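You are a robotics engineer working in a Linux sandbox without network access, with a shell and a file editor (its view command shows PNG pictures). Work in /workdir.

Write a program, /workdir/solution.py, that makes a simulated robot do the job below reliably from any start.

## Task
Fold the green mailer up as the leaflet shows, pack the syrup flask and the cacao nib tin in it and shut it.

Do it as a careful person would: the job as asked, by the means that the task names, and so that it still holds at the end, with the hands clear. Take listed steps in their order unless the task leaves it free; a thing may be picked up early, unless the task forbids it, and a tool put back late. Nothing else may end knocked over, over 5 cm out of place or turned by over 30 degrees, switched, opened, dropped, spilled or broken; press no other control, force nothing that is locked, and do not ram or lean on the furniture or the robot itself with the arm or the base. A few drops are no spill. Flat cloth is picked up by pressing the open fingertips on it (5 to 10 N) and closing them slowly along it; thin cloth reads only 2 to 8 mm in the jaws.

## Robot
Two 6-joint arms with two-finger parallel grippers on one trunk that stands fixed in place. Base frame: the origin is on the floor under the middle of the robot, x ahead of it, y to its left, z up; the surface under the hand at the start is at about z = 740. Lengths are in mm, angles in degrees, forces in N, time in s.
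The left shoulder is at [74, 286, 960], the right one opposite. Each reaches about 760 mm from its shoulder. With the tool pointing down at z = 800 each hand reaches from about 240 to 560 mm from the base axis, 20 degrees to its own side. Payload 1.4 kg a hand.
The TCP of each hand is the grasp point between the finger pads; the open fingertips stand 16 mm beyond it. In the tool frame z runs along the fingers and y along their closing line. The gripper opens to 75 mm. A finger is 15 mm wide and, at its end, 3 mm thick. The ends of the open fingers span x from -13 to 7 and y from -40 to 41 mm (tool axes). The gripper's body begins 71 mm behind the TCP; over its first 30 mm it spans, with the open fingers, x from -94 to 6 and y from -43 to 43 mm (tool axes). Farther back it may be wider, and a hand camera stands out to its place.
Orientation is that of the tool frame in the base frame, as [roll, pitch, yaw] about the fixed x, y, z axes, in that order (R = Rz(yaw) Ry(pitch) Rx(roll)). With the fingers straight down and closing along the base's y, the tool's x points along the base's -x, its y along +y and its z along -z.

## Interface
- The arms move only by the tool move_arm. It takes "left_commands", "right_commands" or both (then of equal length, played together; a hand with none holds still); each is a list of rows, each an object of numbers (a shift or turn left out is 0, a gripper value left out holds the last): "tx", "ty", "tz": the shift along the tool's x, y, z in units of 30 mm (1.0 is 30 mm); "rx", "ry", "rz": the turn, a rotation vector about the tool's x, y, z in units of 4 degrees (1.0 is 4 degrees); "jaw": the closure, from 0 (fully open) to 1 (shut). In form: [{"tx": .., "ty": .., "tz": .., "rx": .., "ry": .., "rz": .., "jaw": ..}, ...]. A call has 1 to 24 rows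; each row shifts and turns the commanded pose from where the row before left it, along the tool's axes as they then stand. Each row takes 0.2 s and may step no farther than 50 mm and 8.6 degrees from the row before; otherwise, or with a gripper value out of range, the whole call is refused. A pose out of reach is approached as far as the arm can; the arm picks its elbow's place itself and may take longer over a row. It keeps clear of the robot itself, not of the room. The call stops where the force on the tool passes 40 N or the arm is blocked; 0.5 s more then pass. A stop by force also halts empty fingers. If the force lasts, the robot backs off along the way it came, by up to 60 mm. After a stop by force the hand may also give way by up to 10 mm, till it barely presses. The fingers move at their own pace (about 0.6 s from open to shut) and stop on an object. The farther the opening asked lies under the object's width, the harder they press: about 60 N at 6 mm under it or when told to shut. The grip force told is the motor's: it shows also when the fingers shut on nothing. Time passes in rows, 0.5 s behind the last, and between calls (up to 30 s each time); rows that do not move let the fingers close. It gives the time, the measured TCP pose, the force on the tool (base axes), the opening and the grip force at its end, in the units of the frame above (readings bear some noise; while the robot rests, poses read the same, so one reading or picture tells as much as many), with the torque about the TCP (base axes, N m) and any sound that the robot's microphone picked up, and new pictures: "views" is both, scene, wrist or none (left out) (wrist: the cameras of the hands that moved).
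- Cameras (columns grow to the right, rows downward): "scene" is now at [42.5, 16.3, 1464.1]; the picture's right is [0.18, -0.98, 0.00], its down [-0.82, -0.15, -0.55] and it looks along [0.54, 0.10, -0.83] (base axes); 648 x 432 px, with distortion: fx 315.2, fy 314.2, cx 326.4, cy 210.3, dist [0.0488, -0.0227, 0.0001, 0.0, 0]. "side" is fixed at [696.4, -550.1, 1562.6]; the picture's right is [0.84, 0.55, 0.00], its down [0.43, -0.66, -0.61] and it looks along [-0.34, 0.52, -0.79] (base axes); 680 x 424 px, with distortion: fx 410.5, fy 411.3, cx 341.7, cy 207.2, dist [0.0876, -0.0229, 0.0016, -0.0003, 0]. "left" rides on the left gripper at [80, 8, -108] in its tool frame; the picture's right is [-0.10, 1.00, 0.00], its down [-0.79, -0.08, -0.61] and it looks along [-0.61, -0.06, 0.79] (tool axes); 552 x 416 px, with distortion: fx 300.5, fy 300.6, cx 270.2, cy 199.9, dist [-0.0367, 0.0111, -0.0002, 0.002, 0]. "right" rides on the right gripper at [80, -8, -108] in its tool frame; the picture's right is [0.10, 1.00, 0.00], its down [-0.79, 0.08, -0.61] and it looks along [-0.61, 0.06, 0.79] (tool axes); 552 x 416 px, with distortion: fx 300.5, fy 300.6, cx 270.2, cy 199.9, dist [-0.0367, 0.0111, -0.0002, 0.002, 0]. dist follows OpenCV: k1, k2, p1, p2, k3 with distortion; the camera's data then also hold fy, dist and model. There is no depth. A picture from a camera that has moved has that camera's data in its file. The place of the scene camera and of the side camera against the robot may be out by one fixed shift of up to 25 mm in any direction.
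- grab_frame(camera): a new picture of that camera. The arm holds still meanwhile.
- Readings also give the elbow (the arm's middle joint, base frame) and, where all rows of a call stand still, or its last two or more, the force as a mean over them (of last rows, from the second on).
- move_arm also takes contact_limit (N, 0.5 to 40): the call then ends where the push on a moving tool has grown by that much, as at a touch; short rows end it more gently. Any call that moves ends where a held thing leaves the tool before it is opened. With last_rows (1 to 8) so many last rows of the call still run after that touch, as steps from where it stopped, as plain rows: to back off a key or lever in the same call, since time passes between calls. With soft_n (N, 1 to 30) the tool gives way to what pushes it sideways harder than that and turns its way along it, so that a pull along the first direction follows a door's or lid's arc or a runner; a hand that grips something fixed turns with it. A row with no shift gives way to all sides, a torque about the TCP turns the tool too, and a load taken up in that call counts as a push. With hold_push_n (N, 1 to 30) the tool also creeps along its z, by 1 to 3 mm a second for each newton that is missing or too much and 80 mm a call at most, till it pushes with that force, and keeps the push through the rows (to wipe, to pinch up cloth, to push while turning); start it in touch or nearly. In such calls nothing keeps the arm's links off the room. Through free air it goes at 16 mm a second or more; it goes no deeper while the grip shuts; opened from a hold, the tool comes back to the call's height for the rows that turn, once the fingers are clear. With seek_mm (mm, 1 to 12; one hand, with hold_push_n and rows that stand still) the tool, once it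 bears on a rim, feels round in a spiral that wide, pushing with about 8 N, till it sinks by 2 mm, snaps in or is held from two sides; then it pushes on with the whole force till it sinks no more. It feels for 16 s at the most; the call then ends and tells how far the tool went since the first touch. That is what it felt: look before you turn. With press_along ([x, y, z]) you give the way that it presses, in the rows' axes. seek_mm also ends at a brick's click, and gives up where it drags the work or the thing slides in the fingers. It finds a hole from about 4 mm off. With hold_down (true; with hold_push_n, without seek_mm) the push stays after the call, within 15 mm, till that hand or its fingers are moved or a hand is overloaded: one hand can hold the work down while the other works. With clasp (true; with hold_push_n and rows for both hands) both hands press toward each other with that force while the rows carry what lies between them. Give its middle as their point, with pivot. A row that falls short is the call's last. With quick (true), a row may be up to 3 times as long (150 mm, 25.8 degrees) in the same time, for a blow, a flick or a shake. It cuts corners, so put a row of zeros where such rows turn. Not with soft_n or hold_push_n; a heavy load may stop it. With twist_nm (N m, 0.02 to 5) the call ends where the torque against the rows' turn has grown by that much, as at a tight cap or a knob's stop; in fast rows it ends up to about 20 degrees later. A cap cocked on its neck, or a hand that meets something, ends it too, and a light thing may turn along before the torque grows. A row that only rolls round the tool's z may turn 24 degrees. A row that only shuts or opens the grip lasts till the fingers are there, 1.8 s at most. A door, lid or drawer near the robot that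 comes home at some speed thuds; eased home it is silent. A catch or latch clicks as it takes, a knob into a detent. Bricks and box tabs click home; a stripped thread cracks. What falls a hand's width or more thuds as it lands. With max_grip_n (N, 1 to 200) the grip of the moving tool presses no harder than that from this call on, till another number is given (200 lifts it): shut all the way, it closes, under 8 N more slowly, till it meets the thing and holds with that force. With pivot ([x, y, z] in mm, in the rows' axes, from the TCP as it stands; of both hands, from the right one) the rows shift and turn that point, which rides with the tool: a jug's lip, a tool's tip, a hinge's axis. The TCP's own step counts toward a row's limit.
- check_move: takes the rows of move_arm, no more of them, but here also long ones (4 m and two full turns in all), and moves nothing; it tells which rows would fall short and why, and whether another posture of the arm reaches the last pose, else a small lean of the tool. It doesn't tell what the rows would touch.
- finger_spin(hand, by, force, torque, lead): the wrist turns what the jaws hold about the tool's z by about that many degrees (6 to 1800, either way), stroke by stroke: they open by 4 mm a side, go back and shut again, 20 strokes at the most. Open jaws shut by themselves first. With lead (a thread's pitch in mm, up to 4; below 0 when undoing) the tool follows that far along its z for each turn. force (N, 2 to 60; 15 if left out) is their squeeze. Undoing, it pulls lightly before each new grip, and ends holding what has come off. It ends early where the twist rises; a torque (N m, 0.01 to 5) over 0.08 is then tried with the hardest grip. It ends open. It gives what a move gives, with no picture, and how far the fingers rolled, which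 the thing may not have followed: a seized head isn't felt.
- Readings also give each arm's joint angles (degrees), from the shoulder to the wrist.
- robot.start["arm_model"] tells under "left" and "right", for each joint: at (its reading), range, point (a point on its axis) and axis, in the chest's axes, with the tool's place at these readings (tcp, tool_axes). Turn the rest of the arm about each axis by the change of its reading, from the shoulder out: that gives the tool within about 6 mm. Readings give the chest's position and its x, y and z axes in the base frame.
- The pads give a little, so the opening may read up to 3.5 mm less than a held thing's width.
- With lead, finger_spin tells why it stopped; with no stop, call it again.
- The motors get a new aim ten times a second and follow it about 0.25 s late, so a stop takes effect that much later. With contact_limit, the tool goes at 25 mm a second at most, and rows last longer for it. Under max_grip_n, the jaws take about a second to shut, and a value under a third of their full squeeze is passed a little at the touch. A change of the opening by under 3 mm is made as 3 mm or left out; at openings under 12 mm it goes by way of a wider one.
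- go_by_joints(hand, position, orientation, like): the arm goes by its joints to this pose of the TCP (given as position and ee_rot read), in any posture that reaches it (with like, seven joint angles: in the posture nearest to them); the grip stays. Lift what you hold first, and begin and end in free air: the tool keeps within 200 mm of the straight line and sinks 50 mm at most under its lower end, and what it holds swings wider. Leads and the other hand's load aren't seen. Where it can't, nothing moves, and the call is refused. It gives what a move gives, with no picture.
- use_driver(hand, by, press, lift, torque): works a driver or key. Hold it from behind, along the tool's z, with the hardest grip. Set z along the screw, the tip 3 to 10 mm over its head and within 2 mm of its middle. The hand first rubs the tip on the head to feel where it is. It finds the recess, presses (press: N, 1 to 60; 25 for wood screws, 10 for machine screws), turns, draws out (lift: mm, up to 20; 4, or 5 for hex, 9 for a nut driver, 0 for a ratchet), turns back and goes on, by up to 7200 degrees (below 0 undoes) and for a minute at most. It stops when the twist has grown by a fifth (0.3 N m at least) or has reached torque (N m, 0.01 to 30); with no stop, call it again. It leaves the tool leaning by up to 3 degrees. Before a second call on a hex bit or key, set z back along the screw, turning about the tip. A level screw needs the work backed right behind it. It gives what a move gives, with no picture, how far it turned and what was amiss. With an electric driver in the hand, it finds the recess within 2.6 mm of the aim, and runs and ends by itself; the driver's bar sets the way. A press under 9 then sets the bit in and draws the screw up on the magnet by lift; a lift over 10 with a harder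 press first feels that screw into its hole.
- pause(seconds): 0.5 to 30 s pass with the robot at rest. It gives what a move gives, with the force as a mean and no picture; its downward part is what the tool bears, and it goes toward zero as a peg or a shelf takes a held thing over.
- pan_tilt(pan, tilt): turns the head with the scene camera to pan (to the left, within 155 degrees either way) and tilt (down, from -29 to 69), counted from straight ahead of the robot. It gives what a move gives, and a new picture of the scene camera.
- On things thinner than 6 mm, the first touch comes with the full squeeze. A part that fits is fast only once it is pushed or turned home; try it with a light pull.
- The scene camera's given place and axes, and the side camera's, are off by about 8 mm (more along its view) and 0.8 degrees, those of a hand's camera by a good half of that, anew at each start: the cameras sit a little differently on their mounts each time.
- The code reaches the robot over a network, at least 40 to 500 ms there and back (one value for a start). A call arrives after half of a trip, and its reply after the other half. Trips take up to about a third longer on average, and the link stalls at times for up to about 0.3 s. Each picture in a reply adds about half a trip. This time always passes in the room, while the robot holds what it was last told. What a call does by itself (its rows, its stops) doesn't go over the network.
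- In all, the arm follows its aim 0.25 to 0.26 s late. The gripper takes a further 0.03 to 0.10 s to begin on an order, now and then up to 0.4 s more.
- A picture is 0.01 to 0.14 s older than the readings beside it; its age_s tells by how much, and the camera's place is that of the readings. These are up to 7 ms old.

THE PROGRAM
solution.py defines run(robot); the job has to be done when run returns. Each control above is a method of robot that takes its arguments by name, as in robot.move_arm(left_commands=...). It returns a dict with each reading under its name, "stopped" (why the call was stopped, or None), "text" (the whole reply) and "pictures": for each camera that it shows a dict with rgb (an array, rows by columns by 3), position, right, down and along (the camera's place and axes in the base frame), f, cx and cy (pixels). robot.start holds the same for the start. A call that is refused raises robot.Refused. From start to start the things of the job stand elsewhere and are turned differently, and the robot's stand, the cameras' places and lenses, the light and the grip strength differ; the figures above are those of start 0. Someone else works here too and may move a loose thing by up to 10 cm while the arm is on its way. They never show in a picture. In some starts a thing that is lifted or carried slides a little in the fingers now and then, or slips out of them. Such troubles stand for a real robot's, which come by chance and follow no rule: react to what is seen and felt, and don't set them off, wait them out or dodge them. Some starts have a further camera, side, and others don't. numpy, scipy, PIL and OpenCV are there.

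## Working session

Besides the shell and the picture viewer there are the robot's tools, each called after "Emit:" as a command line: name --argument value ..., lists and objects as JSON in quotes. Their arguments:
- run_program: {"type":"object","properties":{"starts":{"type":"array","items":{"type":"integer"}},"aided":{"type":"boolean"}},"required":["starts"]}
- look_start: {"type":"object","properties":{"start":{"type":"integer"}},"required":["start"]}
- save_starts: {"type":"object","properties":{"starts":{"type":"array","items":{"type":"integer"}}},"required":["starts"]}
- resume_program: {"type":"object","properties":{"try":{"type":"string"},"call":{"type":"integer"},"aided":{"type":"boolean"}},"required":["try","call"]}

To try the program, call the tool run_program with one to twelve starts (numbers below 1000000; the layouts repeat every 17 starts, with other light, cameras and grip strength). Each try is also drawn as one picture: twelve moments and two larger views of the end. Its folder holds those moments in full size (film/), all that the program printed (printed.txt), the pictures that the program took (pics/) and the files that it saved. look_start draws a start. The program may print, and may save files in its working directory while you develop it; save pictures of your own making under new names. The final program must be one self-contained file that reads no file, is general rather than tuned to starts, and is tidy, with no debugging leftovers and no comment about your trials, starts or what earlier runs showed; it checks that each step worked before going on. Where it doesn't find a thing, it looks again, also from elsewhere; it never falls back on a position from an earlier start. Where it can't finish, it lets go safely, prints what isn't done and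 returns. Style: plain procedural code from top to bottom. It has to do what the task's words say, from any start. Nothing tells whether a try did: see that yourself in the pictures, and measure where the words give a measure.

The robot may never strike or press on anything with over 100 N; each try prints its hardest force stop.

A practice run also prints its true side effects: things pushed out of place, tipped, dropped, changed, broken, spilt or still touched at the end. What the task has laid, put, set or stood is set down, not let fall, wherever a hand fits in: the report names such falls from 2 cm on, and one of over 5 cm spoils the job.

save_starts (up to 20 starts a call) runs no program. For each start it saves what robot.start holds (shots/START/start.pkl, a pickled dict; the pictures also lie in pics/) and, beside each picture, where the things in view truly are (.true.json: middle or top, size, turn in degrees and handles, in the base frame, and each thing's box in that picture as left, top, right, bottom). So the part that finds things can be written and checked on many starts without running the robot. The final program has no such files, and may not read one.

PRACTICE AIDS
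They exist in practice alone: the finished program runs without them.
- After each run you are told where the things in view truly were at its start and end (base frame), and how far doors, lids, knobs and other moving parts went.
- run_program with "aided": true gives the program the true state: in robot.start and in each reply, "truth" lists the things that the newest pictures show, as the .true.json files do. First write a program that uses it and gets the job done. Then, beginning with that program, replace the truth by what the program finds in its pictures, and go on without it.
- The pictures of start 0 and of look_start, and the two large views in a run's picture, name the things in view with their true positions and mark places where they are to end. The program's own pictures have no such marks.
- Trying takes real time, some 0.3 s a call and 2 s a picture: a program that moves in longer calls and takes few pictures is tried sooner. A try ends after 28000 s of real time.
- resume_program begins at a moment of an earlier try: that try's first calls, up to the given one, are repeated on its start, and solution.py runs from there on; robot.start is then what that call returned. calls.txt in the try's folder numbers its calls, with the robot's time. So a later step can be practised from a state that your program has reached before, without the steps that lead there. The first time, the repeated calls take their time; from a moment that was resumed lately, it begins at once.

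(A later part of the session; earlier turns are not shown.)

```bash
cd /workdir && cat arms.py mailer.py
```

```text
import re
from collections import namedtuple

import cv2
import numpy as np
from scipy.optimize import least_squares, minimize
from scipy.spatial.transform import Rotation

HANDS = ('left', 'right')
TABLE = 740.0
CARD = 2.8
S = {}


class Setback(Exception):
    """A step did not go as meant."""


# ---------------------------------------------------------------- geometry

def vec(*a):
    return np.array(a, float)


def norm(v):
    return float(np.linalg.norm(v))


def unit(v):
    return np.asarray(v, float) / norm(v)


def rv(v):
    return cv2.Rodrigues(np.radians(np.asarray(v, float)))[0]


def rlog(R):
    return Rotation.from_matrix(R).as_rotvec(degrees=True)


def rot(axis, angle):
    a = np.radians(np.asarray(angle, float))
    i, j = (axis + 1) % 3, (axis + 2) % 3
    R = np.zeros(a.shape + (3, 3))
    R[..., axis, axis] = 1
    R[..., i, i] = R[..., j, j] = np.cos(a)
    R[..., j, i] = np.sin(a)
    R[..., i, j] = -np.sin(a)
    return R


def frame(z, x):
    z = unit(z)
    x = unit(np.asarray(x, float) - z * (z @ x))
    return np.column_stack([x, np.cross(z, x), z])


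def compose(a, b):
    return a[0] + a[1] @ b[0], a[1] @ b[1]


def invert(a):
    return -a[1].T @ a[0], a[1].T


def blend(a, b, f):
    return a[0] + (b[0] - a[0]) * f, a[1] @ rv(rlog(a[1].T @ b[1]) * f)


# ---------------------------------------------------------------- arms

DOWN = frame([0, 0, -1], vec(-1, 0, 0))
TIP = vec(44, 0, 182.3)
LIMITS = np.array([[-148, 173], [-88, 118], [2, 175], [-88, 88], [2, 178], [-118, 118]], float)
STIFFNESS = vec(80, 80, 80, 10, 10, 10)
# place and turn of a working point of the hand, the force and moment (N, N mm) that it exerts there,
# and that point from the fingertips
Spot = namedtuple('Spot', 'p R push point')
# joint offsets, sag per N m, shift of the arm's foot, shift and turn of its camera
ARM_MEAN = vec(0, 0, 0, 0, 0, 0, 0, .05, .3, .7, .5, 0, 0, 0, 0, 0, 0, 0, 0, 0, 0)
ARM_SPREAD = vec(1, 1, 2, 3, 3, 3, .01, .15, .3, .8, .8, .01, 7, 4, 3, 5, 5, 5, .4, .4, .4)


def side(hand):
    return 1 if hand == 'left' else -1


def other(hand):
    return 'right' if hand == 'left' else 'left'


def spot(pose, push=(0, 0, 0), point=(0, 0, 0), twist=(0, 0, 0)):
    return Spot(vec(*pose[0]), pose[1], vec(*push, *twist), vec(*point))


def chain(hand, q):
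    """Fingertip poses, joint places and joint axes for rows of joint angles."""
    s = side(hand)
    q = np.atleast_2d(q)
    links = [[60, 300 * s, 960], [20, 0, 0], [0, 0, 264], [-60, 0, 245], [0, 0, -74], [0, 0, 0]]
    signs = vec(-s, 1, 1, 1, s, s)
    angles = (q - [0, 0, 0, 180, 90, 0]) * signs
    p, R, places, axes = np.zeros((len(q), 3)), np.tile(np.eye(3), (len(q), 1, 1)), [], []
    for k, axis in enumerate((2, 1, 1, 1, 0, 2)):
        p = p + R @ vec(*links[k])
        R = R @ rot(axis, angles[:, k])
        places.append(p)
        axes.append(R[:, :, axis] * signs[k])
    R = R @ DOWN
    return p + R @ TIP, R, np.stack(places, 1), np.stack(axes, 1)


def ik(hand, pose):
    """Joint angles for a fingertip pose, and their margin to the limits."""
    s = side(hand)
    w = pose[0] - pose[1] @ TIP - [60, s * 300, 960]
    heading = np.degrees(np.arctan2(w[1], w[0]))
    M = rot(2, -heading) @ pose[1] @ DOWN.T
    pitch = np.arctan2(M[0, 2], M[2, 2])
    swing = np.degrees(np.arcsin(np.clip(-M[1, 2], -1, 1)))
    roll = np.degrees(np.arctan2(M[1, 0], M[1, 1]))
    r, z = np.hypot(w[0], w[1]) - 20 + 74 * np.sin(pitch), w[2] + 74 * np.cos(pitch)
    fore, d = np.hypot(60, 245), np.hypot(r, z)
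    bend = np.arccos(np.clip((d * d - 264 ** 2 - fore ** 2) / (528 * fore), -1, 1))
    upper = np.degrees(np.arctan2(r, z) - np.arctan2(fore * np.sin(bend), 264 + fore * np.cos(bend)))
    elbow = np.degrees(bend + np.arctan2(60, 245))
    q = vec(-s * heading, upper, elbow, np.degrees(pitch) + 180 - upper - elbow, 90 + s * swing, s * roll)
    return q, min((q - LIMITS[:, 0]).min(), (LIMITS[:, 1] - q).min(), (264 + fore - d) / 2)


def true_poses(hand, q, x):
    """Where the fingertips really are at the joint readings q, given the arm's errors x."""
    _, R, O, A = chain(hand, q)
    load = np.zeros((len(O), 6))
    masses = [(1.2, (O[:, 1] + O[:, 2]) / 2, 2), (1.0, (O[:, 2] + O[:, 3]) / 2, 3),
              (.45, .3 * O[:, 3] + .7 * O[:, 4], 4), (1.1, O[:, 4] + R @ vec(5, 0, 55), 6)]
    for mass, place, k in masses:
        load[:, :k] += (np.cross(place[:, None] - O, [0, 0, -.00981 * mass]) * A).sum(-1)[:, :k]
    p, R, _, _ = chain(hand, q + x[:6] + x[6:12] * load)
    return p + x[12:15], R


def corrected(hand, pose, bend=0):
    """The true pose at a pose as read; bend is a further turn of the joints."""
    q = ik(hand, pose)[0]
    p0, R0, _, _ = chain(hand, q)
    p, R = true_poses(hand, q + bend, S['arm'][hand])
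    return pose[0] + p[0] - p0[0], R[0] @ R0[0].T @ pose[1]


def commanded(hand, goal):
    """What to command so that the soft arm gets to a spot and pushes there as the spot says."""
    pose = goal.p - goal.R @ goal.point, goal.R
    guess = pose[0], rv(rlog(pose[1]))
    for _ in range(4):
        p, R = corrected(hand, guess)
        guess = guess[0] + pose[0] - p, guess[1] @ rv(rlog(R.T @ pose[1]))
    q = ik(hand, guess)[0]
    p0, R0, O, A = chain(hand, q)
    torque = ((np.cross(goal.p - O[0], goal.push[:3]) + goal.push[3:]) * A[0]).sum(1) / 1000
    p, R, _, _ = chain(hand, q + torque * (np.degrees(1 / STIFFNESS) + S['arm'][hand][6:12]))
    return guess[0] + p[0] - p0[0], R[0] @ R0[0].T @ guess[1]


def reading(hand, reply=None):
    reply = reply or S['reply']
    R = Rotation.from_euler('xyz', reply[hand + '_ee_rot'], degrees=True).as_matrix()
    return vec(*reply[hand + '_position']) + 16 * R[:, 2], R


def tip(hand):
    """The true pose of the fingertips, with what the load bends beyond the motors."""
    pose = reading(hand)
    torque = STIFFNESS * np.radians(ik(hand, pose)[0] - ik(hand, S['command'][hand])[0])
    return corrected(hand, pose, torque * S['arm'][hand][6:12])


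def here(hand):
    """The spot where the hand's working point is."""
    p, R = tip(hand)
    point = S['aim'][hand].point
    return Spot(p + R @ point, R, np.zeros(6), point)


def opening(hand):
    return S['reply'][hand + '_opening']


def rest_at_reading(hand):
    S['command'][hand], S['adrift'][hand] = reading(hand), True
    S['aim'][hand] = here(hand)


def reseat(hand):
    """Rows only add to the last command; where that is in doubt, give it anew as a whole pose, in free air."""
    (p, R), (q, Q) = S['command'][hand], reading(hand)
    if S['adrift'][hand] or norm(p - q) > 7 or norm(rlog(R.T @ Q)) > 2:
        try:
            S['reply'] = S['robot'].go_by_joints(
                hand=hand, position=(p - 16 * R[:, 2]).tolist(), like=list(S['reply'][hand + '_joint angles']),
                orientation=Rotation.from_matrix(R).as_euler('xyz', degrees=True).tolist())
            S['adrift'][hand] = False
        except S['robot'].Refused:
            rest_at_reading(hand)


def begin(robot):
    S.update(robot=robot, reply=robot.start, command={}, adrift={}, moved=(), clicks=0)
    S['arm'] = {h: ARM_MEAN.copy() for h in HANDS}
    S['aim'] = {h: Spot(None, None, None, np.zeros(3)) for h in HANDS}
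    for h in HANDS:
        rest_at_reading(h)


def between(a, b, f):
    return Spot(*blend(a, b, f), a.push + (b.push - a.push) * f, a.point + (b.point - a.point) * f)


def row_between(a, b):
    (p, R), (q, Q) = a, b
    step = np.r_[R.T @ (q - 16 * Q[:, 2] - p + 16 * R[:, 2]) / 30, rlog(R.T @ Q) / 4]
    return dict(zip(('tx', 'ty', 'tz', 'rx', 'ry', 'rz'), step.tolist()))


def play(spots, jaws, options):
    """One call of the arms: a row for each spot."""
    poses = {h: [S['command'][h]] + [commanded(h, goal) for goal in path] for h, path in spots.items()}
    rows = {h + '_commands': [dict(row_between(a, b), **jaw) for a, b, jaw in zip(way, way[1:], jaws[h])]
            for h, way in poses.items()}
    try:
        S['reply'] = reply = S['robot'].move_arm(**rows, **options)
    except S['robot'].Refused as refusal:
        raise Setback(str(refusal))
    S['moved'] = list(spots)
    S['clicks'] += str(reply.get('heard')).count('click')
    short = re.search(r'(left|right) hand out of reach.*?row (\d+).*?short by ([\d.]+) mm', reply['text'])
    if reply['stopped']:
        for h in HANDS:
            rest_at_reading(h)
        raise Setback(reply['stopped'])
    for h, way in poses.items():
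        k = int(short[2]) if short else len(spots[h])
        S['command'][h], S['aim'][h] = way[k], spots[h][k - 1]
        if short and h == short[1]:
            share = min(1, float(short[3]) / (norm(way[k][0] - way[k - 1][0]) + .1))
            S['command'][h], S['adrift'][h] = blend(way[k], way[k - 1], share), True
    if short and (k < len(spots[h]) - 1 or float(short[3]) > 8):
        raise Setback('a place is out of reach')


def move(paths, step=35.0, gap=None, gradual=False, rest=0, **options):
    """Take one hand or both through lists of spots, in step, and set the fingers' gap on the way."""
    paths = {h: [S['aim'][h]] + (path if isinstance(path, list) else [path]) for h, path in paths.items()}
    spots = {h: [] for h in paths}
    for k in range(1, max(map(len, paths.values()))):
        legs, n = {h: (path + path[-1:] * k)[k - 1:k + 1] for h, path in paths.items()}, 1
        for h, (a, b) in legs.items():
            c, d = commanded(h, a), commanded(h, b)
            n = max(n, norm(b.p - a.p) / step, norm(d[0] - c[0]) / max(step, 15), norm(rlog(c[1].T @ d[1])) / 7)
        for h, (a, b) in legs.items():
            spots[h] += [between(a, b, f) for f in np.linspace(0, 1, int(np.ceil(n)) + 1)[1:]]
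    count, jaws = max(map(len, spots.values())), {}
    for h, path in spots.items():
        path += path[-1:] * rest
        shares = np.minimum(1, np.arange(1, len(path) + 1) / (count if gradual else 1))
        jaws[h] = [{} if gap is None else {'jaw': float(np.clip(1 - (gap * f + opening(h) * (1 - f)) / 75, 0, 1))}
                   for f in shares]
    for k in range(0, count + rest, 24):
        play(*({h: rows[k:k + 24] for h, rows in table.items()} for table in (spots, jaws)), options)


def go(hand, *path, **options):
    move({hand: list(path)}, **options)


def insist(hand, *path, **options):
    """Go along a path, and on to its end if the arm stops on the way."""
    for way in (path, path[-1:]):
        try:
            return go(hand, *way, **options)
        except Setback:
            continue


def go_both(path_of, **options):
    move({h: path_of(h) for h in HANDS}, **options)


def shifted(goal, by):
    return goal._replace(p=goal.p + by)


def slack(goal):
    return goal._replace(push=np.zeros(6))


def lag(hand, goal, mask=(1, 1, 1)):
    """What the hand lacks of a spot along those of the mailer's axes that the mask names."""
    return S['box'][1] @ (S['box'][1].T @ (goal.p - here(hand).p) * mask)


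def make_up(hands, tolerance=3, tries=3, mask=(1, 1, 1)):
    """Shift the commands by what the hands still lack of their aims; gives the shifts."""
    goals, bias = {h: S['aim'][h] for h in hands}, {h: np.zeros(3) for h in hands}
    for _ in range(tries):
        lags = {h: lag(h, goals[h], mask) for h in hands}
        if max(map(norm, lags.values())) < tolerance:
            break
        if max(map(norm, lags.values())) > 30:
            raise Setback('something is in the way')
        bias = {h: bias[h] + lags[h] for h in hands}
        move({h: shifted(goals[h], bias[h]) for h in hands})
    return bias


def near(hand, *path, tolerance=3, tries=3, mask=(1, 1, 1), **options):
    """Go along a path and make up for the lag at its end; gives the shift that this took."""
    go(hand, *path, **options)
    return make_up([hand], tolerance, tries, mask)[hand]


def track(hand, *path, **options):
    """Go leg by leg, shifting the command by the lag of the legs before."""
    bias = np.zeros(3)
    for goal in path:
        insist(hand, shifted(goal, bias), **options)
        bias = np.clip(bias + .8 * lag(hand, goal, (0, 1, 1)), -20, 20)


def swing(hand, goal):
    """A way to a spot along which the joints turn evenly."""
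    a, b = (ik(hand, (g.p - g.R @ g.point, g.R))[0] for g in (S['aim'][hand], goal))
    legs = int(abs(a - b).max() / 25) + 1
    return [spot(pose) for pose in zip(*chain(hand, np.linspace(a, b, legs + 1))[:2])][1:-1] + [goal]


# ---------------------------------------------------------------- the mailer

# each panel's parent, a point of its crease, the way it extends from there and its corners, in the flat blank
PANELS = {
    'base': (None, (0, 0), (0, 0), [(-93.2, -56.5), (93.2, -56.5), (93.2, 56.5), (-93.2, 56.5)]),
    'front': ('base', (0, -56.5), (0, -1), [(-90, -124.6), (90, -124.6), (90, -56.5), (-90, -56.5)]),
    'back': ('base', (0, 56.5), (0, 1), [(-90, 56.5), (90, 56.5), (90, 125.6), (-90, 125.6)]),
    'lid': ('back', (0, 125.6), (0, 1), [(-82, 125.6), (82, 125.6), (82, 235.3), (-82, 235.3)]),
    'tuck': ('lid', (0, 235.3), (0, 1), [(-77.7, 235.3), (77.7, 235.3), (77.7, 283), (72, 293), (60, 297.3),
                                         (-60, 297.3), (-72, 293), (-77.7, 283)])}
for which in HANDS:
    for part, parent, corners in (
            (' wall', 'base', [(93.2, 57.2), (93.2, -57.2), (162.3, -57.2), (162.3, 57.2)]),
            (' top', which + ' wall', [(162.3, 53.2), (162.3, -53.2), (169, -53.2), (169, 53.2)]),
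            (' lining', which + ' top', [(169, 53.2), (169, -53.2), (236.5, -50.8), (236.5, 50.8)]),
            (' front ear', 'front', [(90, -58.8), (90, -122.5), (120, -121), (143, -108), (143, -59.5)]),
            (' back ear', 'back', [(90, 58.8), (90, 122.5), (120, 121), (143, 108), (143, 59.5)]),
            (' wing', 'lid', [(82, 127), (82, 229), (142.5, 207.5), (142.5, 174), (125, 148.7), (104, 133)])):
        PANELS[which + part] = (parent, (-side(which) * corners[0][0], 0), (-side(which), 0),
                                [(-side(which) * x, y) for x, y in corners])


def panel(name, folds):
    """The pose that takes the flat blank to where this panel is, given the angles of the creases."""
    parent, point, way, _ = PANELS[name]
    if parent is None:
        return np.zeros(3), np.eye(3)
    point, R = vec(*point, CARD / 2), rv(vec(way[1], -way[0], 0) * folds.get(name, 0))
    return compose(panel(parent, folds), (point - R @ point, R))


def on(name, folds, point):
    p, R = panel(name, folds)
    return p + R @ vec(*point)


def cut_sides(name):
    """The sides of a panel that are cut edges, not creases."""
    corners = np.array(PANELS[name][3])
    creases = [(point, way) for key, (parent, point, way, _) in PANELS.items() if parent and name in (key, parent)]
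    pairs = [[k, (k + 1) % len(corners)] for k in range(len(corners))]
    return [pair for pair in pairs if all(abs((corners[pair] - point) @ way).max() > .1 for point, way in creases)]


CUTS = {name: cut_sides(name) for name in PANELS}
SLOTS = np.array([[(x * u, y * v, CARD) for u, v in ((85.3, 17.5), (90, 17.5), (90, 41), (85.3, 41))]
                  for x in (1, -1) for y in (1, -1)])


def ori(hand, yaw=0, out=0, back=0):
    """Fingers down in the mailer's axes: yaw 0 has the camera to the front, 90 to the hand's own side;
    the hand leans out to that side and back toward the robot."""
    s = side(hand)
    return rv([back, -s * out, 0]) @ rot(2, 90 - s * yaw) @ DOWN


def at(p, R, push=(0, 0, 0), point=(0, 0, 0), twist=(0, 0, 0)):
    """A spot given in the mailer's axes."""
    axes = S['box'][1]
    return spot(compose(S['box'], (vec(*p), R)), axes @ vec(*push), point, axes @ vec(*twist))


def local(pose):
    return compose(invert(S['box']), pose)
```

```bash
cd /workdir && ./st.sh 052_start151 13 13 220 | head -70; cat st.sh sew2.py; cat harness.py
```

```text
== STAGE 13 crease_tuck call 324 t 641.6 real 2546
325 SURVEY crease_tuck:805 (393 -2 -87) true (400 6 741 -86 0) am 0.00 tuck -3/0 | 
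326 t646 crease_tuck:806 r(70 62 270) lag(-2 -6 0) F(0 0 -1) o50 | front=90
327 t647 crease_tuck:807 r(40 62 217) lag(0 -5 -3) F(1 -2 -1) o50 | 
328 t649 crease_tuck:808 r(40 61 218) lag(0 -5 -4) F(-1 -1 0) o2 | cacao=(400 1 775 91 0)
329 t653 crease_tuck:809 r(38 137 157) lag(2 0 -12) F(1 -4 11) o2 | box=(436 9 782 -85 47) syrup=(466 -2 769 -85 47) cacao=(482 3 783 95 47) lid=39 tuck=91
330 t655 crease_tuck:811 r(45 23 178) lag(-5 5 20) F(-1 2 -1) o2 | box=(406 4 742 -86 0) syrup=(435 -8 754 -86 0) cacao=(435 -4 775 94 0) lid=16 tuck=38
331 t656 crease_tuck:812 r(42 28 193) lag(-2 0 5) F(1 0 0) o40 | box=(405 4 741 -86 0) syrup=(435 -9 754 -86 0) cacao=(434 -4 775 94 0)
332 t658 crease_tuck:813 r(189 -10 227) lag(3 0 -5) F(0 1 1) o40 | box=(405 3 741 -86 0) syrup=(434 -9 754 -86 0) cacao=(434 -5 775 94 0)
333 SURVEY crease_tuck:815 (425 -695 -124) true (405 3 741 -86 0) am 0.19 tuck -12/38 | 
== RESULT 13 crease_tuck False | box=(405 3 741 -86 0) syrup=(434 -9 754 -86 0) cacao=(434 -5 775 94 0) Lfe=90 Llin=88 Rlin=89 Ltop=91 Rtop=91 Lwal=90 Lbe=90 front=91 back=90 Lwin=92 lid=16 Rwal=90 Rfe=90 Rbe=90 Rwin=93 
335 SURVEY crease_tuck:805 (425 -695 -124) true (405 3 741 -86 0) am 0.20 tuck -12/38 | 
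 WITHDRAW the mailer is not seen as expected
337 
338 t666 withdraw:896 r(-401 -308 227) lag(0 0 0) F(-1 0 0) o40 | 
339 t668 withdraw:897 r(-401 -309 227) lag(1 1 0) F(0 1 1) o40 | 
340 t669 withdraw:898 r(-364 -312 259) lag(1 1 3) F(-1 0 -1) o40 | 
341 t670 withdraw:899 r(-363 -311 259) lag(1 0 3) F(-1 0 0) o40 | 
342 t674 withdraw:901 r(-223 -308 194) lag(3 -2 1) F(-1 0 0) o40 | 
343 SURVEY crease_tuck:805 (413 -682 -127) true (405 3 741 -86 0) am 0.00 tuck 40/38 | 
344 t680 fetch_mailer:358 l(121 0 114) lag(235 10 6) F(-1 0 1) o50 | box=(438 -190 741 -53 0) syrup=(469 -187 754 -53 0) cacao=(467 -182 775 126 0) lid=28 tuck=47 !! SHORT left hand out of reach, approached as far as the
 WITHDRAW a place is out of reach
346 box=(439 -192 741 -53 0) syrup=(470 -188 754 -53 0) cacao=(467 -184 775 127 0)
347 t681 withdraw:896 l(132 8 118) lag(-11 -8 -5) F(0 2 1) o50 | lid=32 !! SHORT left hand out of reach, approached as far as the arm can: row 1 (row 1: the arm can't take that pose from this posture; short by 11.0 mm an
348 t682 withdraw:896 l(125 6 120) lag(-5 -6 -6) F(-3 -2 0) o50 | box=(434 -192 742 -51 0) syrup=(465 -187 754 -51 0) cacao=(463 -183 775 129 0) lid=29
349 t683 withdraw:897 l(115 -3 113) lag(6 3 0) F(-3 -3 -1) o50 | box=(430 -193 741 -49 0) syrup=(462 -187 754 -50 0) cacao=(459 -183 775 131 0) lid=22
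350 t685 withdraw:898 l(98 -4 170) lag(-1 8 13) F(-1 -1 0) o50 | lid=18 !! SHORT left hand out of reach, approached as far as the arm can: row 4 (row 4: joint 4 at its end (1 is at the shoulder); short by 15.0 mm and 0.0
351 t686 withdraw:898 l(90 -7 171) lag(7 11 12) F(1 2 0) o50 | 
352 t686 withdraw:899 l(91 -5 170) lag(6 10 55) F(1 1 0) o50 | !! SHORT left hand out of reach, approached as far as the arm can: row 1 (row 1: joint 4 at its end (1 is at the shoulder); short by 21.0 mm and 0.0 degrees)
353 t687 withdraw:899 l(90 -6 181) lag(8 11 44) F(0 1 0) o50 | !! SHORT left hand out of reach, approached as far as the arm can: row 1 (row 1: joint 4 at its end (1 is at the shoulder); short by 38.0 mm and 0.0 degrees)
354 t691 withdraw:901 l(-343 -97 186) lag(3 9 9) F(0 1 1) o50 | 
355 t692 RESEAT left (-8 3 -7) (-1 -1 0) (-1 0 -1) (-1 0 0) None
358 t699 view_from:41 l(-110 -98 208) lag(0 0 2) F(-2 -2 -2) o50 | 
360 t702 park:21 l(-498 -148 210) lag(-2 0 0) F(1 -1 -1) o50 | 
360 SURVEY crease_tuck:805 (363 -201 -136) true (430 -193 741 -49 0) am 0.15 tuck 98/46 | 
361 t710 fetch_mailer:358 l(-66 89 164) lag(175 -102 -36) F(-1 -2 -1) o50 | !! SHORT left hand out of reach, approached as far as the arm can: row 18 (row 18: joint 4 at its end (1 is at the shoulder); short by 10.0 mm a
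 WITHDRAW a place is out of reach
363 
364 t712 withdraw:896 l(-68 87 160) lag(2 3 5) F(0 2 0) o50 | 
365 t713 withdraw:897 l(-68 87 160) lag(2 3 5) F(1 2 0) o50 | 
366 t714 withdraw:898 l(-71 84 167) lag(-20 10 67) F(0 0 0) o50 | !! SHORT left hand out of reach, approached as far as the arm can: row 1 (row 1: joint 4 at its end (1 is at the shoulder); short by 8.0 mm and 0.0 degree
367 t714 withdraw:898 l(-74 84 171) lag(-16 10 62) F(0 1 0) o50 | !! SHORT left hand out of reach, approached as far as the arm can: row 1 (row 1: joint 4 at its end (1 is at the shoulder); short by 19.0 mm and 1.0 degre
368 t715 withdraw:899 l(-77 82 174) lag(-2 10 51) F(0 1 1) o50 | !! SHORT left hand out of reach, approached as far as the arm can: row 1 (row 1: joint 4 at its end (1 is at the shoulder); short by 41.0 mm and 0.0 degree
369 t716 withdraw:899 l(-78 80 172) lag(-1 12 53) F(0 0 -1) o50 | !! SHORT left hand out of reach, approached as far as the arm can: row 1 (row 1: joint 4 at its end (1 is at the shoulder); short by 36.0 mm and 0.0 degre
370 t717 withdraw:901 l(-85 75 175) lag(-255 -163 20) F(-1 -2 0) o50 | !! SHORT left hand out of reach, approached as far as the arm can: row 1 (row 1: joint 4 at its end (1 is at the shoulder); short by 36.0 mm and 5.0 
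371 t718 withdraw:896 l(-82 82 196) lag(0 0 0) F(0 -1 0) o50 | 
372 t719 withdraw:897 l(-82 82 196) lag(0 0 0) F(0 0 1) o50 | 
373 t720 withdraw:898 l(-84 81 196) lag(-23 5 69) F(1 1 1) o50 | !! SHORT left hand out of reach, approached as far as the arm can: row 1 (row 1: joint 4 at its end (1 is at the shoulder); short by 15.0 mm and 0.0 degree
374 t721 withdraw:898 l(-86 80 198) lag(-21 6 66) F(0 -2 -2) o50 | !! SHORT left hand out of reach, approached as far as the arm can: row 1 (row 1: joint 4 at its end (1 is at the shoulder); short by 30.0 mm and 0.0 degr
375 t722 withdraw:899 l(-88 79 198) lag(-7 5 32) F(0 2 0) o50 | !! SHORT left hand out of reach, approached as far as the arm can: row 1 (row 1: joint 4 at its end (1 is at the shoulder); short by 27.0 mm and 0.0 degrees
376 t722 withdraw:899 l(-90 76 204) lag(-4 8 26) F(-2 -3 -1) o50 | !! SHORT left hand out of reach, approached as far as the arm can: row 1 (row 1: joint 4 at its end (1 is at the shoulder); short by 18.0 mm and 1.0 degr
377 t723 withdraw:901 l(-109 72 213) lag(-231 -160 -18) F(0 1 0) o50 | !! SHORT left hand out of reach, approached as far as the arm can: row 1 (row 1: joint 4 at its end (1 is at the shoulder); short by 12.0 mm and 2.0 
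 WITHDRAW a place is out of reach
379 
380 t724 withdraw:896 l(-108 74 222) lag(0 0 0) F(1 1 1) o50 | 
381 t726 withdraw:897 l(-108 74 222) lag(0 0 0) F(1 0 0) o50 | 
382 t726 withdraw:898 l(-109 72 222) lag(-23 4 70) F(-1 0 -1) o50 | !! SHORT left hand out of reach, approached as far as the arm can: row 1 (row 1: joint 4 at its end (1 is at the shoulder); short by 16.0 mm and 0.0 deg
383 t727 withdraw:898 l(-110 71 226) lag(-22 6 66) F(-2 -4 -3) o50 | !! SHORT left hand out of reach, approached as far as the arm can: row 1 (row 1: joint 4 at its end (1 is at the shoulder); short by 31.0 mm and 0.0 de
384 t728 withdraw:899 l(-112 70 227) lag(-8 6 30) F(1 0 0) o50 | !! SHORT left hand out of reach, approached as far as the arm can: row 1 (row 1: joint 4 at its end (1 is at the shoulder); short by 28.0 mm and 0.0 degree
385 t729 withdraw:899 l(-113 69 228) lag(-7 6 29) F(2 3 1) o50 | !! SHORT left hand out of reach, approached as far as the arm can: row 1 (row 1: joint 4 at its end (1 is at the shoulder); short by 25.0 mm and 0.0 degree
386 t730 withdraw:901 l(-122 66 233) lag(-218 -154 -38) F(1 3 2) o50 | !! SHORT left hand out of reach, approached as far as the arm can: row 1 (row 1: joint 4 at its end (1 is at the shoulder); short by 24.0 mm and 4.0 
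387 t731 withdraw:896 l(-122 67 238) lag(1 0 0) F(1 1 0) o50 | 
388 t732 withdraw:897 l(-122 67 238) lag(1 0 0) F(0 0 -1) o50 | 
389 t733 withdraw:898 l(-123 66 239) lag(-23 3 69) F(-1 -2 -1) o50 | !! SHORT left hand out of reach, approached as far as the arm can: row 1 (row 1: joint 4 at its end (1 is at the shoulder); short by 15.0 mm and 0.0 de
390 t734 withdraw:898 l(-124 66 240) lag(-21 3 68) F(0 1 1) o50 | !! SHORT left hand out of reach, approached as far as the arm can: row 1 (row 1: joint 4 at its end (1 is at the shoulder); short by 32.0 mm and 0.0 degre
391 t734 withdraw:899 l(-126 65 243) lag(-8 3 30) F(1 1 1) o50 | !! SHORT left hand out of reach, approached as far as the arm can: row 1 (row 1: joint 4 at its end (1 is at the shoulder); short by 30.0 mm and 0.0 degree
392 t735 withdraw:899 l(-127 64 244) lag(-7 4 30) F(0 1 0) o50 | !! SHORT left hand out of reach, approached as far as the arm can: row 1 (row 1: joint 4 at its end (1 is at the shoulder); short by 28.0 mm and 0.0 degree
393 t736 withdraw:901 l(-136 62 248) lag(-204 -150 -53) F(0 2 1) o50 | !! SHORT left hand out of reach, approached as far as the arm can: row 1 (row 1: joint 4 at its end (1 is at the shoulder); short by 24.0 mm and 4.0 
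== END t 736.1 real 2845
#!/bin/bash
# st.sh run first last [width]
awk -v a="== STAGE $2 " -v b="== STAGE $(( $3 + 1 )) " 'index($0,a){p=1} index($0,b){p=0} p{print}' runs/$1/out.txt | sed 's/stand_end_walls/sew/; s/amiss/am/; s/cpu [0-9.]*//; s/  */ /g' | cut -c1-${4:-175}
import re,sys,glob,numpy as np
def yend(a,e): a,e=np.radians([a,e]); return 56.5+51.5*np.cos(a)-53*np.sin(a)*np.sin(e)
for f in sorted(sum((glob.glob('runs/%s_start*/out.txt'%r) for r in sys.argv[1:]),[])):
    tr={}; out=None; pend=None
    for l in open(f):
        for k,v in re.findall(r'\b(back|front|Lbe|Lfe)=(-?\d+)',l.split('|')[-1]): tr[k]=int(v)
        m=re.search(r'stand_end_walls:(\d+) l\((-?\d+) (-?\d+) (-?\d+)\).*F\((-?\d+) (-?\d+) (-?\d+)\) o(\d+) roll (\S+)/',l)
        if m:
            x,y,z,F,g,r=int(m[2]),int(m[3]),int(m[4]),int(m[7]),int(m[8]),float(m[9])
            if z>90:
                if out: print(out)
                out='%s y%d'%(f[5:8]+f[14:-8],y); n=0
            elif z<78: pend=(x,y,z,F,g,r)
            if z<78 and g>70: out+=' T[x%d y%d z%d F%d r%.0f b%d f%d d%.0f/%.0f]'%(x,y,z,F,r,tr['back'],tr['front'],y+g/2-yend(tr['back'],tr['Lbe']),g/2-y-yend(tr['front'],tr['Lfe']))
        m=re.search(r'SURVEY stand_end_walls.*back \d+/(\d+) front \d+/(\d+)',l)
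        if m:
            b,fr=int(m[1]),int(m[2]); x,y,z,F,g,r=pend; n+=1
            if n<=4: out+=' [g%d x%d z%d F%d r%.0f b%d f%d d%.0f/%.0f]'%(g,x,z,F,r,b,fr,y+g/2-yend(b,tr['Lbe']),g/2-y-yend(fr,tr['Lfe']))
        if 'RESULT 8' in l: print(out,l.split()[4]); out=None
    if out: print(out)


import pickle, time, zlib, base64, sys, traceback
np.set_printoptions(precision=0, suppress=True, linewidth=250)
LAY=[(317,-108),(377,31),(287,2),(391,127),(297,15),(353,101),(321,-153),(277,-43),(375,32),(372,40),(376,-27),(455,-57),(361,14),(423,70),(329,-63),(365,48),(284,-37)]
CAP=1400; LOG=[]; CALLS=[0]; TRUE={}; SEEN={}; REC=[]; PICS=[0]
NAME={'front wall':'front','back wall':'back','lid':'lid','tuck flap':'tuck'}
for h_ in HANDS:
    for a_,b_ in (('outer wall','wall'),('wall top','top'),('inner wall','lining'),('front ear','front ear'),('back ear','back ear'),('lid wing','wing')): NAME[h_+' '+a_]=h_+' '+b_
def short(n): return n if ' ' not in n else n[0].upper()+''.join(w[0] for w in n.split()[1:]) if 'ear' in n else n[0].upper()+n.split()[1][:3]
def log(*a):
    with open('out.txt','a') as f: f.write(' '.join(str(x) for x in a)+'\n')
def iv(v): return '('+' '.join('%d'%round(x) for x in v)+')'
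class Spy:
    def __init__(s,r): s.r=r; s.start=r.start
    def __getattr__(s,n):
        f=getattr(s.r,n)
        if n=='Refused': return f
        def g(**k):
            o=f(**k); CALLS[0]+=1
            if o.get('t',0)>s.start['t']+CAP: raise SystemError('time cap')
            for t in o.get('truth',[]):
                if 'now' in t and t['name'][13:] in NAME: TRUE[NAME[t['name'][13:]]]=round(t['now'])
                elif t['name']=='green mailer': TRUE['box']=iv([*t['centre'],t['yaw'],t['tilt']])
                elif t['name'] in ITEMS: TRUE[t['name'][:5]]=iv([*t['centre'],t['yaw'],t['tilt']])
            if n=='go_by_joints':
                h=k['hand']; log(CALLS[0],'t%.0f'%o['t'],'RESEAT',h,*['%s %s'%(iv(reading(h,r)[0]-S['command'][h][0]),iv(rlog(reading(h,r)[1]@S['command'][h][1].T))) for r in (S['reply'],o)],o['stopped'])
            return o
        return g
def changes():
    o=['%s=%s'%(short(k),v) for k,v in TRUE.items() if v!=SEEN.get(k,0) and (isinstance(v,str) or abs(v-SEEN.get(k,0))>1)]
    SEEN.update({k:v for k,v in TRUE.items() if isinstance(v,str) or abs(v-SEEN.get(k,0))>1}); return ' '.join(o)
def caller():
    f=sys._getframe(2)
    while f and f.f_code.co_name in ('g','moved','move','go','go_both','play','near','make_up','pinches','rolled','<dictcomp>','track','insist','press_home','survey_at_home','pinch','<listcomp>','<lambda>','survey','survey_','scene_view','<genexpr>','wrist_view','find_item_'): f=f.f_back
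    return '%s:%d'%(f.f_code.co_name,f.f_lineno-OFFSET)
play_=play
def play(spots,jaws,options):
    n=CALLS[0]; aims={h:path[-1] for h,path in spots.items()}
    try: play_(spots,jaws,options)
    finally:
        if CALLS[0]>n: moved(aims,S['reply'])
def moved(k,o):
    parts=[]; B=S.get('box',(np.zeros(3),np.eye(3)))
    for h in HANDS:
        if h in k:
            p=here(h).p; d=B[1].T@(k[h].p-p)
            parts.append('%s%s lag%s F%s o%.0f'%(h[0],iv(B[1].T@(p-B[0])),iv(d),iv(B[1].T@vec(*o[h+'_ft_force'])),o[h+'_opening']))
            if 'sink_tabs' in caller(): parts[-1]=parts[-1][:parts[-1].rindex(' o')]+' o%.1f g%.0f'%(o[h+'_opening'],o[h+'_grasp_force'])
            if 'stand_end' in caller(): parts.append('roll %.1f/%.1f'%tuple(np.degrees(np.arcsin((B[1].T@R)[2,1]*np.sign((B[1].T@R)[1,1]))) for R in (here(h).R,k[h].R)))
    log(CALLS[0],'t%.0f'%o['t'],caller(),*parts,'|',changes(),*['!! '+str(o[x])[:150] for x in ('heard','stopped') if o.get(x)],*(['!! SHORT '+re.search(r'\w+ hand out of reach.*',o['text'])[0][:260]] if 'as far as the arm can' in o['text'] else []))
lid_=lid_from_side
def lid_from_side():
    r=lid_(); log(CALLS[0],'  SIDE',round(r),'true',TRUE.get('lid'),TRUE.get('tuck'),'place',iv(REC[-1]['out'][0]),'amiss %.2f'%LAST[0]); return r
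survey_,fit_,find_item_,attempt_,calibrate_,withdraw_,run_=survey,fit_mailer,find_item,attempt,calibrate,withdraw,run
LAST=[None]
def fit_mailer(view,place,folds,free=(),scan=()):
    r=fit_(view,place,folds,free,scan); LAST[0]=r[2]
    REC.append(dict(call=CALLS[0],pose=view.pose,known=np.packbits(view.known>.5),place=place,folds=dict(folds),free=tuple(free),scan=tuple(scan),out=r,true=dict(TRUE),picture={k:v for k,v in view.picture.items() if k!='rgb'},jpg=cv2.imencode('.png',view.picture['rgb'])[1] if r[2]>9 else None))
    return r
def survey(*free,**k):
    t=time.process_time(); who=caller()
    try: return survey_(*free,**k)
    finally:
        names=list(dict.fromkeys([*k.get('scan',()),*free]))
        log(CALLS[0],'  SURVEY',who,iv(S['place']),'true',TRUE.get('box'),'amiss %.2f'%LAST[0],*['%s %.0f/%s'%(short(n),S['folds'].get(n,0),TRUE.get(n)) for n in names],'cpu %.1f'%(time.process_time()-t),'|',changes())
def find_item(view,name):
    r=find_item_(view,name); log(CALLS[0],'  ITEM',name,None if r is None else iv(r),'true',TRUE.get(name[:5])); return r
def calibrate(views,tips,*a):
    t=time.process_time(); r=calibrate_(views,tips,*a)
    log('  CAL',[len(v) for v in views.values()],[len(v) for v in tips.values()],'rms %.2f'%r,iv(S['place']),'true',TRUE.get('box'),'cpu %.1f'%(time.process_time()-t)); return r
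def withdraw():
    log('  WITHDRAW',S['why'])
    for c in ('side','scene'):
        if c in S['robot'].start['pictures'] or c in S.get('cameras',()): S['robot'].grab_frame(camera=c)
    log(CALLS[0],'   ',changes()); withdraw_()
def plain(x):
    if isinstance(x,Spot): return ('Spot',*x)
    if isinstance(x,dict): return {k:plain(v) for k,v in x.items()}
    return x
def unplain(x):
    if isinstance(x,tuple) and x and isinstance(x[0],str) and x[0]=='Spot': return Spot(*x[1:])
    if isinstance(x,dict): return {k:unplain(v) for k,v in x.items()}
    return x
home_=survey_at_home; DONE=[]
def survey_at_home(*a,**k):
    global HOME
    key=TRUE0[0]
    if key in SHOVE and STAGE[0]-1==SHOVE[key][0] and not DONE:
        DONE.append(1); survey(*a,**k); keep=HOME; HOME=vec(*SHOVE[key][1]); log('  SHOVE',HOME)
        try: fetch_mailer()
        finally: HOME=keep
    return home_(*a,**k)
TRUE0=[None]
STAGE=[0]; FIRST=[0]
def attempt(step,*a):
    k=STAGE[0]; STAGE[0]+=1
    if k<FIRST[0] or k>UPTO: return True
    if k==FIRST[0] and ST:
        FRESH=dict(S)
        S.update(unplain(STATE[0]['S'])); TRUE.update(STATE[0]['true']); SEEN.update(TRUE); CALLS[0]=STATE[0]['calls']; S['reply']={**STATE[0]['reply'],'pictures':{}}; S.update(upright=FRESH['upright'])
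    S.setdefault('cameras',list(S['robot'].start.get('pictures',{})))
    state=dict(S=plain({x:v for x,v in S.items() if x not in('robot','reply')}),true=TRUE,calls=CALLS[0],stage=k,reply={x:v for x,v in S['reply'].items() if x not in('pictures','truth')})
    open('s%d.state'%k,'w').write(base64.b64encode(zlib.compress(pickle.dumps(state))).decode())
    log('== STAGE',k,step.__name__,*a,'call',CALLS[0],'t',S['reply']['t'],'real %.0f'%(time.time()-T0))
    def tried(*a):
        r=step(*a); log('== RESULT',k,step.__name__,r,'|',' '.join('%s=%s'%(short(n),v) for n,v in TRUE.items() if v)); return r
    try: return attempt_(tried,*a)
    finally: pickle.dump(REC,open('rec.pkl','wb'))
STATE=[]; T0=time.time()
def run(robot):
    spy=Spy(robot)
    for t in robot.start.get('truth',[]):
        if t['name']=='green mailer': TRUE0[0]=min(range(17),key=lambda j:norm(vec(*LAY[j])-t['centre'][:2]))
    if ST:
        states=[pickle.loads(zlib.decompress(base64.b64decode(s))) for s in ST]
        STATE.append(min(states,key=lambda s:sum(norm(vec(*s['reply'][h+'_joint angles'])-robot.start[h+'_joint angles']) for h in HANDS if h+'_joint angles' in robot.start)+abs(s['reply']['t']-robot.start['t'])))
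        FIRST[0]=STATE[0]['stage']; spy.start={**STATE[0]['reply'],'pictures':{h:dict(position=[0,0,0],right=[1,0,0],down=[0,1,0],along=[0,0,1]) for h in HANDS}}
    try: run_(spy)
    except Exception:
        log('CRASH',traceback.format_exc()); print('CRASH')
    log('== END t',S['reply']['t'],'real %.0f'%(time.time()-T0))
```

```bash
cd /workdir && ./st.sh 052_start185 8 8 220 | head -60; ls runs/052_start185 runs/052_start185/pics | head -30
```

```text
== STAGE 8 close_right_wall call 128 t 298.2 real 1140
129 SURVEY close_right_wall:618 (378 6 -89) true (387 12 741 -88 0) am 0.00 back 43/44 front 54/54 Rwal 59/60 Rtop 0/-1 Rlin 0/-1 Lbe 83/81 Lfe 88/86 | 
130 t305 hold:385 r(39 -8 42) lag(2 -1 -2) F(1 -1 1) o30 | 
131 t308 hold:386 r(27 -3 6) lag(11 -1 -3) F(-1 2 16) o30 | 
132 t311 close_right_wall:629 l(-121 1 128) lag(1 -1 -3) F(-1 3 0) o30 | 
133 t312 draw_wall:475 l(-75 61 102) lag(1 3 -2) F(0 0 1) o24 | 
134 t314 draw_wall:476 l(-76 66 73) lag(2 -2 -3) F(-1 0 5) o24 | back=41
135 t316 draw_wall:477 l(-74 15 63) lag(0 11 3) F(0 -2 6) o24 | Lbe=84 back=84
136 t318 draw_wall:479 l(-76 11 94) lag(1 3 3) F(0 0 -1) o24 | Lbe=81 back=64
137 t319 draw_wall:475 l(-73 -50 101) lag(-1 0 -1) F(0 1 -2) o24 | 
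138 t321 draw_wall:476 l(-74 -44 73) lag(0 -6 -3) F(-1 2 4) o24 | Lfe=89 front=59
139 t323 draw_wall:477 l(-74 -20 66) lag(0 -6 0) F(0 1 4) o24 | front=79
140 t325 draw_wall:479 l(-75 -23 98) lag(0 4 2) F(1 0 -1) o24 | front=70
141 t327 unhold:392 r(51 -26 148) lag(-1 -1 2) F(0 0 -2) o30 | 
142 t329 close_right_wall:634 r(214 -16 164) lag(1 2 1) F(-1 -2 0) o30 | 
143 SURVEY close_right_wall:635 (379 6 -89) true (387 12 741 -88 0) am 0.00 back 64/64 front 69/70 | 
144 t333 sew:499 l(-72 0 101) lag(0 0 -3) F(-1 2 0) o75 roll 0.5/0.0 | 
145 t336 sew:501 l(-73 4 72) lag(1 -4 -2) F(0 2 11) o74 roll 2.6/2.5 | box=(387 12 742 -88 0) front=74
146 t337 sew:506 l(-74 14 68) lag(2 -14 1) F(-1 0 17) o63 roll 6.9/2.5 | Lfe=86 front=84
147 t339 lift_rails:490 l(-73 13 72) lag(-1 1 0) F(1 -1 2) o63 | box=(387 12 741 -88 0) Lfe=84 front=70 Lbe=85 back=62
148 t341 lift_rails:491 l(-120 -3 123) lag(0 3 2) F(0 0 -1) o63 | Lbe=81
 WITHDRAW the end walls have given way
150 
151 t343 withdraw:896 l(-116 -5 126) lag(-1 0 0) F(-1 0 -1) o63 | 
152 t344 withdraw:897 l(-116 -5 126) lag(-1 0 0) F(0 0 0) o63 | 
153 t346 withdraw:898 l(-159 -8 178) lag(-1 3 4) F(0 0 -1) o63 | 
154 t346 withdraw:899 l(-159 -8 178) lag(-2 3 4) F(0 0 -1) o63 | 
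155 t350 withdraw:901 l(-334 -82 194) lag(-2 1 1) F(0 1 1) o63 | 
156 t351 withdraw:896 r(193 -22 185) lag(0 -1 -1) F(0 0 0) o30 | 
157 t352 withdraw:897 r(193 -22 185) lag(0 -1 -1) F(0 -1 0) o30 | 
158 t354 withdraw:898 r(234 -34 234) lag(2 3 5) F(-1 0 -1) o30 | 
159 t354 withdraw:899 r(234 -34 234) lag(2 3 5) F(0 0 -1) o30 | 
160 t357 withdraw:901 r(344 -96 194) lag(0 0 1) F(0 -1 0) o30 | 
161 SURVEY close_right_wall:618 (380 5 -89) true (387 12 741 -88 0) am 0.00 back 63/62 front 67/70 Rwal 55/60 Rtop 4/-1 Rlin 3/-1 Lbe 83/81 Lfe 84/84 | 
162 t363 sew:499 l(-72 0 99) lag(0 0 -1) F(0 0 0) o75 roll 0.5/0.0 | 
163 t365 sew:501 l(-72 5 72) lag(0 -5 -2) F(-1 2 9) o75 roll 3.4/2.5 | box=(387 12 742 -88 0) front=75
164 t367 sew:506 l(-76 14 68) lag(4 -14 1) F(1 0 16) o63 roll 7.6/2.5 | Lfe=81 front=84 back=58
165 t369 lift_rails:490 l(-76 13 73) lag(0 2 -1) F(0 -1 2) o63 | box=(387 12 742 -88 1) front=70 Lbe=83
166 t371 lift_rails:491 l(-120 -4 121) lag(0 4 4) F(0 -1 -2) o63 | box=(387 12 741 -88 0) Lbe=81
 WITHDRAW the end walls have given way
168 
169 t372 withdraw:896 l(-117 -8 124) lag(0 1 0) F(0 0 0) o63 | 
170 t374 withdraw:897 l(-117 -8 124) lag(0 1 0) F(0 1 -1) o63 | 
171 t375 withdraw:898 l(-160 -13 176) lag(0 8 5) F(-1 1 -2) o63 | 
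172 t376 withdraw:899 l(-160 -13 176) lag(-1 7 5) F(0 -1 -1) o63 | 
173 t379 withdraw:901 l(-335 -81 193) lag(-1 0 2) F(1 0 -1) o63 | 
174 SURVEY close_right_wall:618 (380 5 -89) true (387 12 741 -88 0) am 0.00 back 59/58 front 68/70 Rwal 55/59 Rtop -1/-1 Rlin 7/-1 Lbe 83/81 Lfe 79/80 | 
175 t385 hold:385 r(39 -7 42) lag(2 -2 -2) F(0 -2 1) o30 | 
176 t388 hold:386 r(28 -3 6) lag(10 -1 -3) F(1 1 17) o30 | 
177 t391 sweep_ear:408 l(-126 -43 43) lag(1 -2 -1) F(0 0 1) o0 | 
178 t393 sweep_ear:409 l(-100 -43 42) lag(0 2 -1) F(0 -1 1) o0 | Lfe=87
179 t395 sweep_ear:414 l(-59 -64 31) lag(1 5 0) F(-1 1 1) o0 | Lfe=168 front=55
180 t396 sweep_ear:414 l(-59 -62 30) lag(1 8 1) F(0 2 0) o0 | Lfe=165
181 t399 sweep_ear:415 l(-198 -24 79) lag(-2 4 1) F(0 -1 0) o0 | Lfe=94
182 SURVEY close_right_wall:628 (379 5 -89) true (387 12 741 -88 0) am 0.00 back 58/58 front 57/55 Lbe 84/81 Lfe 94/94 | 
183 t401 close_right_wall:629 l(-120 -2 123) lag(0 2 2) F(0 1 0) o0 | 
184 t403 draw_wall:475 l(-74 41 101) lag(0 5 -1) F(0 -2 1) o24 | 
185 t405 draw_wall:476 l(-74 48 73) lag(0 -2 -3) F(-1 1 4) o24 | back=55
186 t407 draw_wall:477 l(-73 15 64) lag(-1 11 2) F(-1 -1 7) o24 | Lbe=84 back=83 lid=-2
187 t409 draw_wall:479 l(-73 10 95) lag(0 5 3) F(0 2 0) o24 | Lbe=81 back=64
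runs/052_start185:
calls.txt
film
film.png
out.txt
pics
printed.txt
rec.pkl
s0.state
s1.state
s2.state
s3.state
s4.state
s5.state
s6.state
s7.state
s8.state
solution.py

runs/052_start185/pics:
000_left.json
000_left.png
000_right.json
000_right.png
000_scene.json
000_scene.png
000_side.json
000_side.png
004_scene.json
004_scene.png
```

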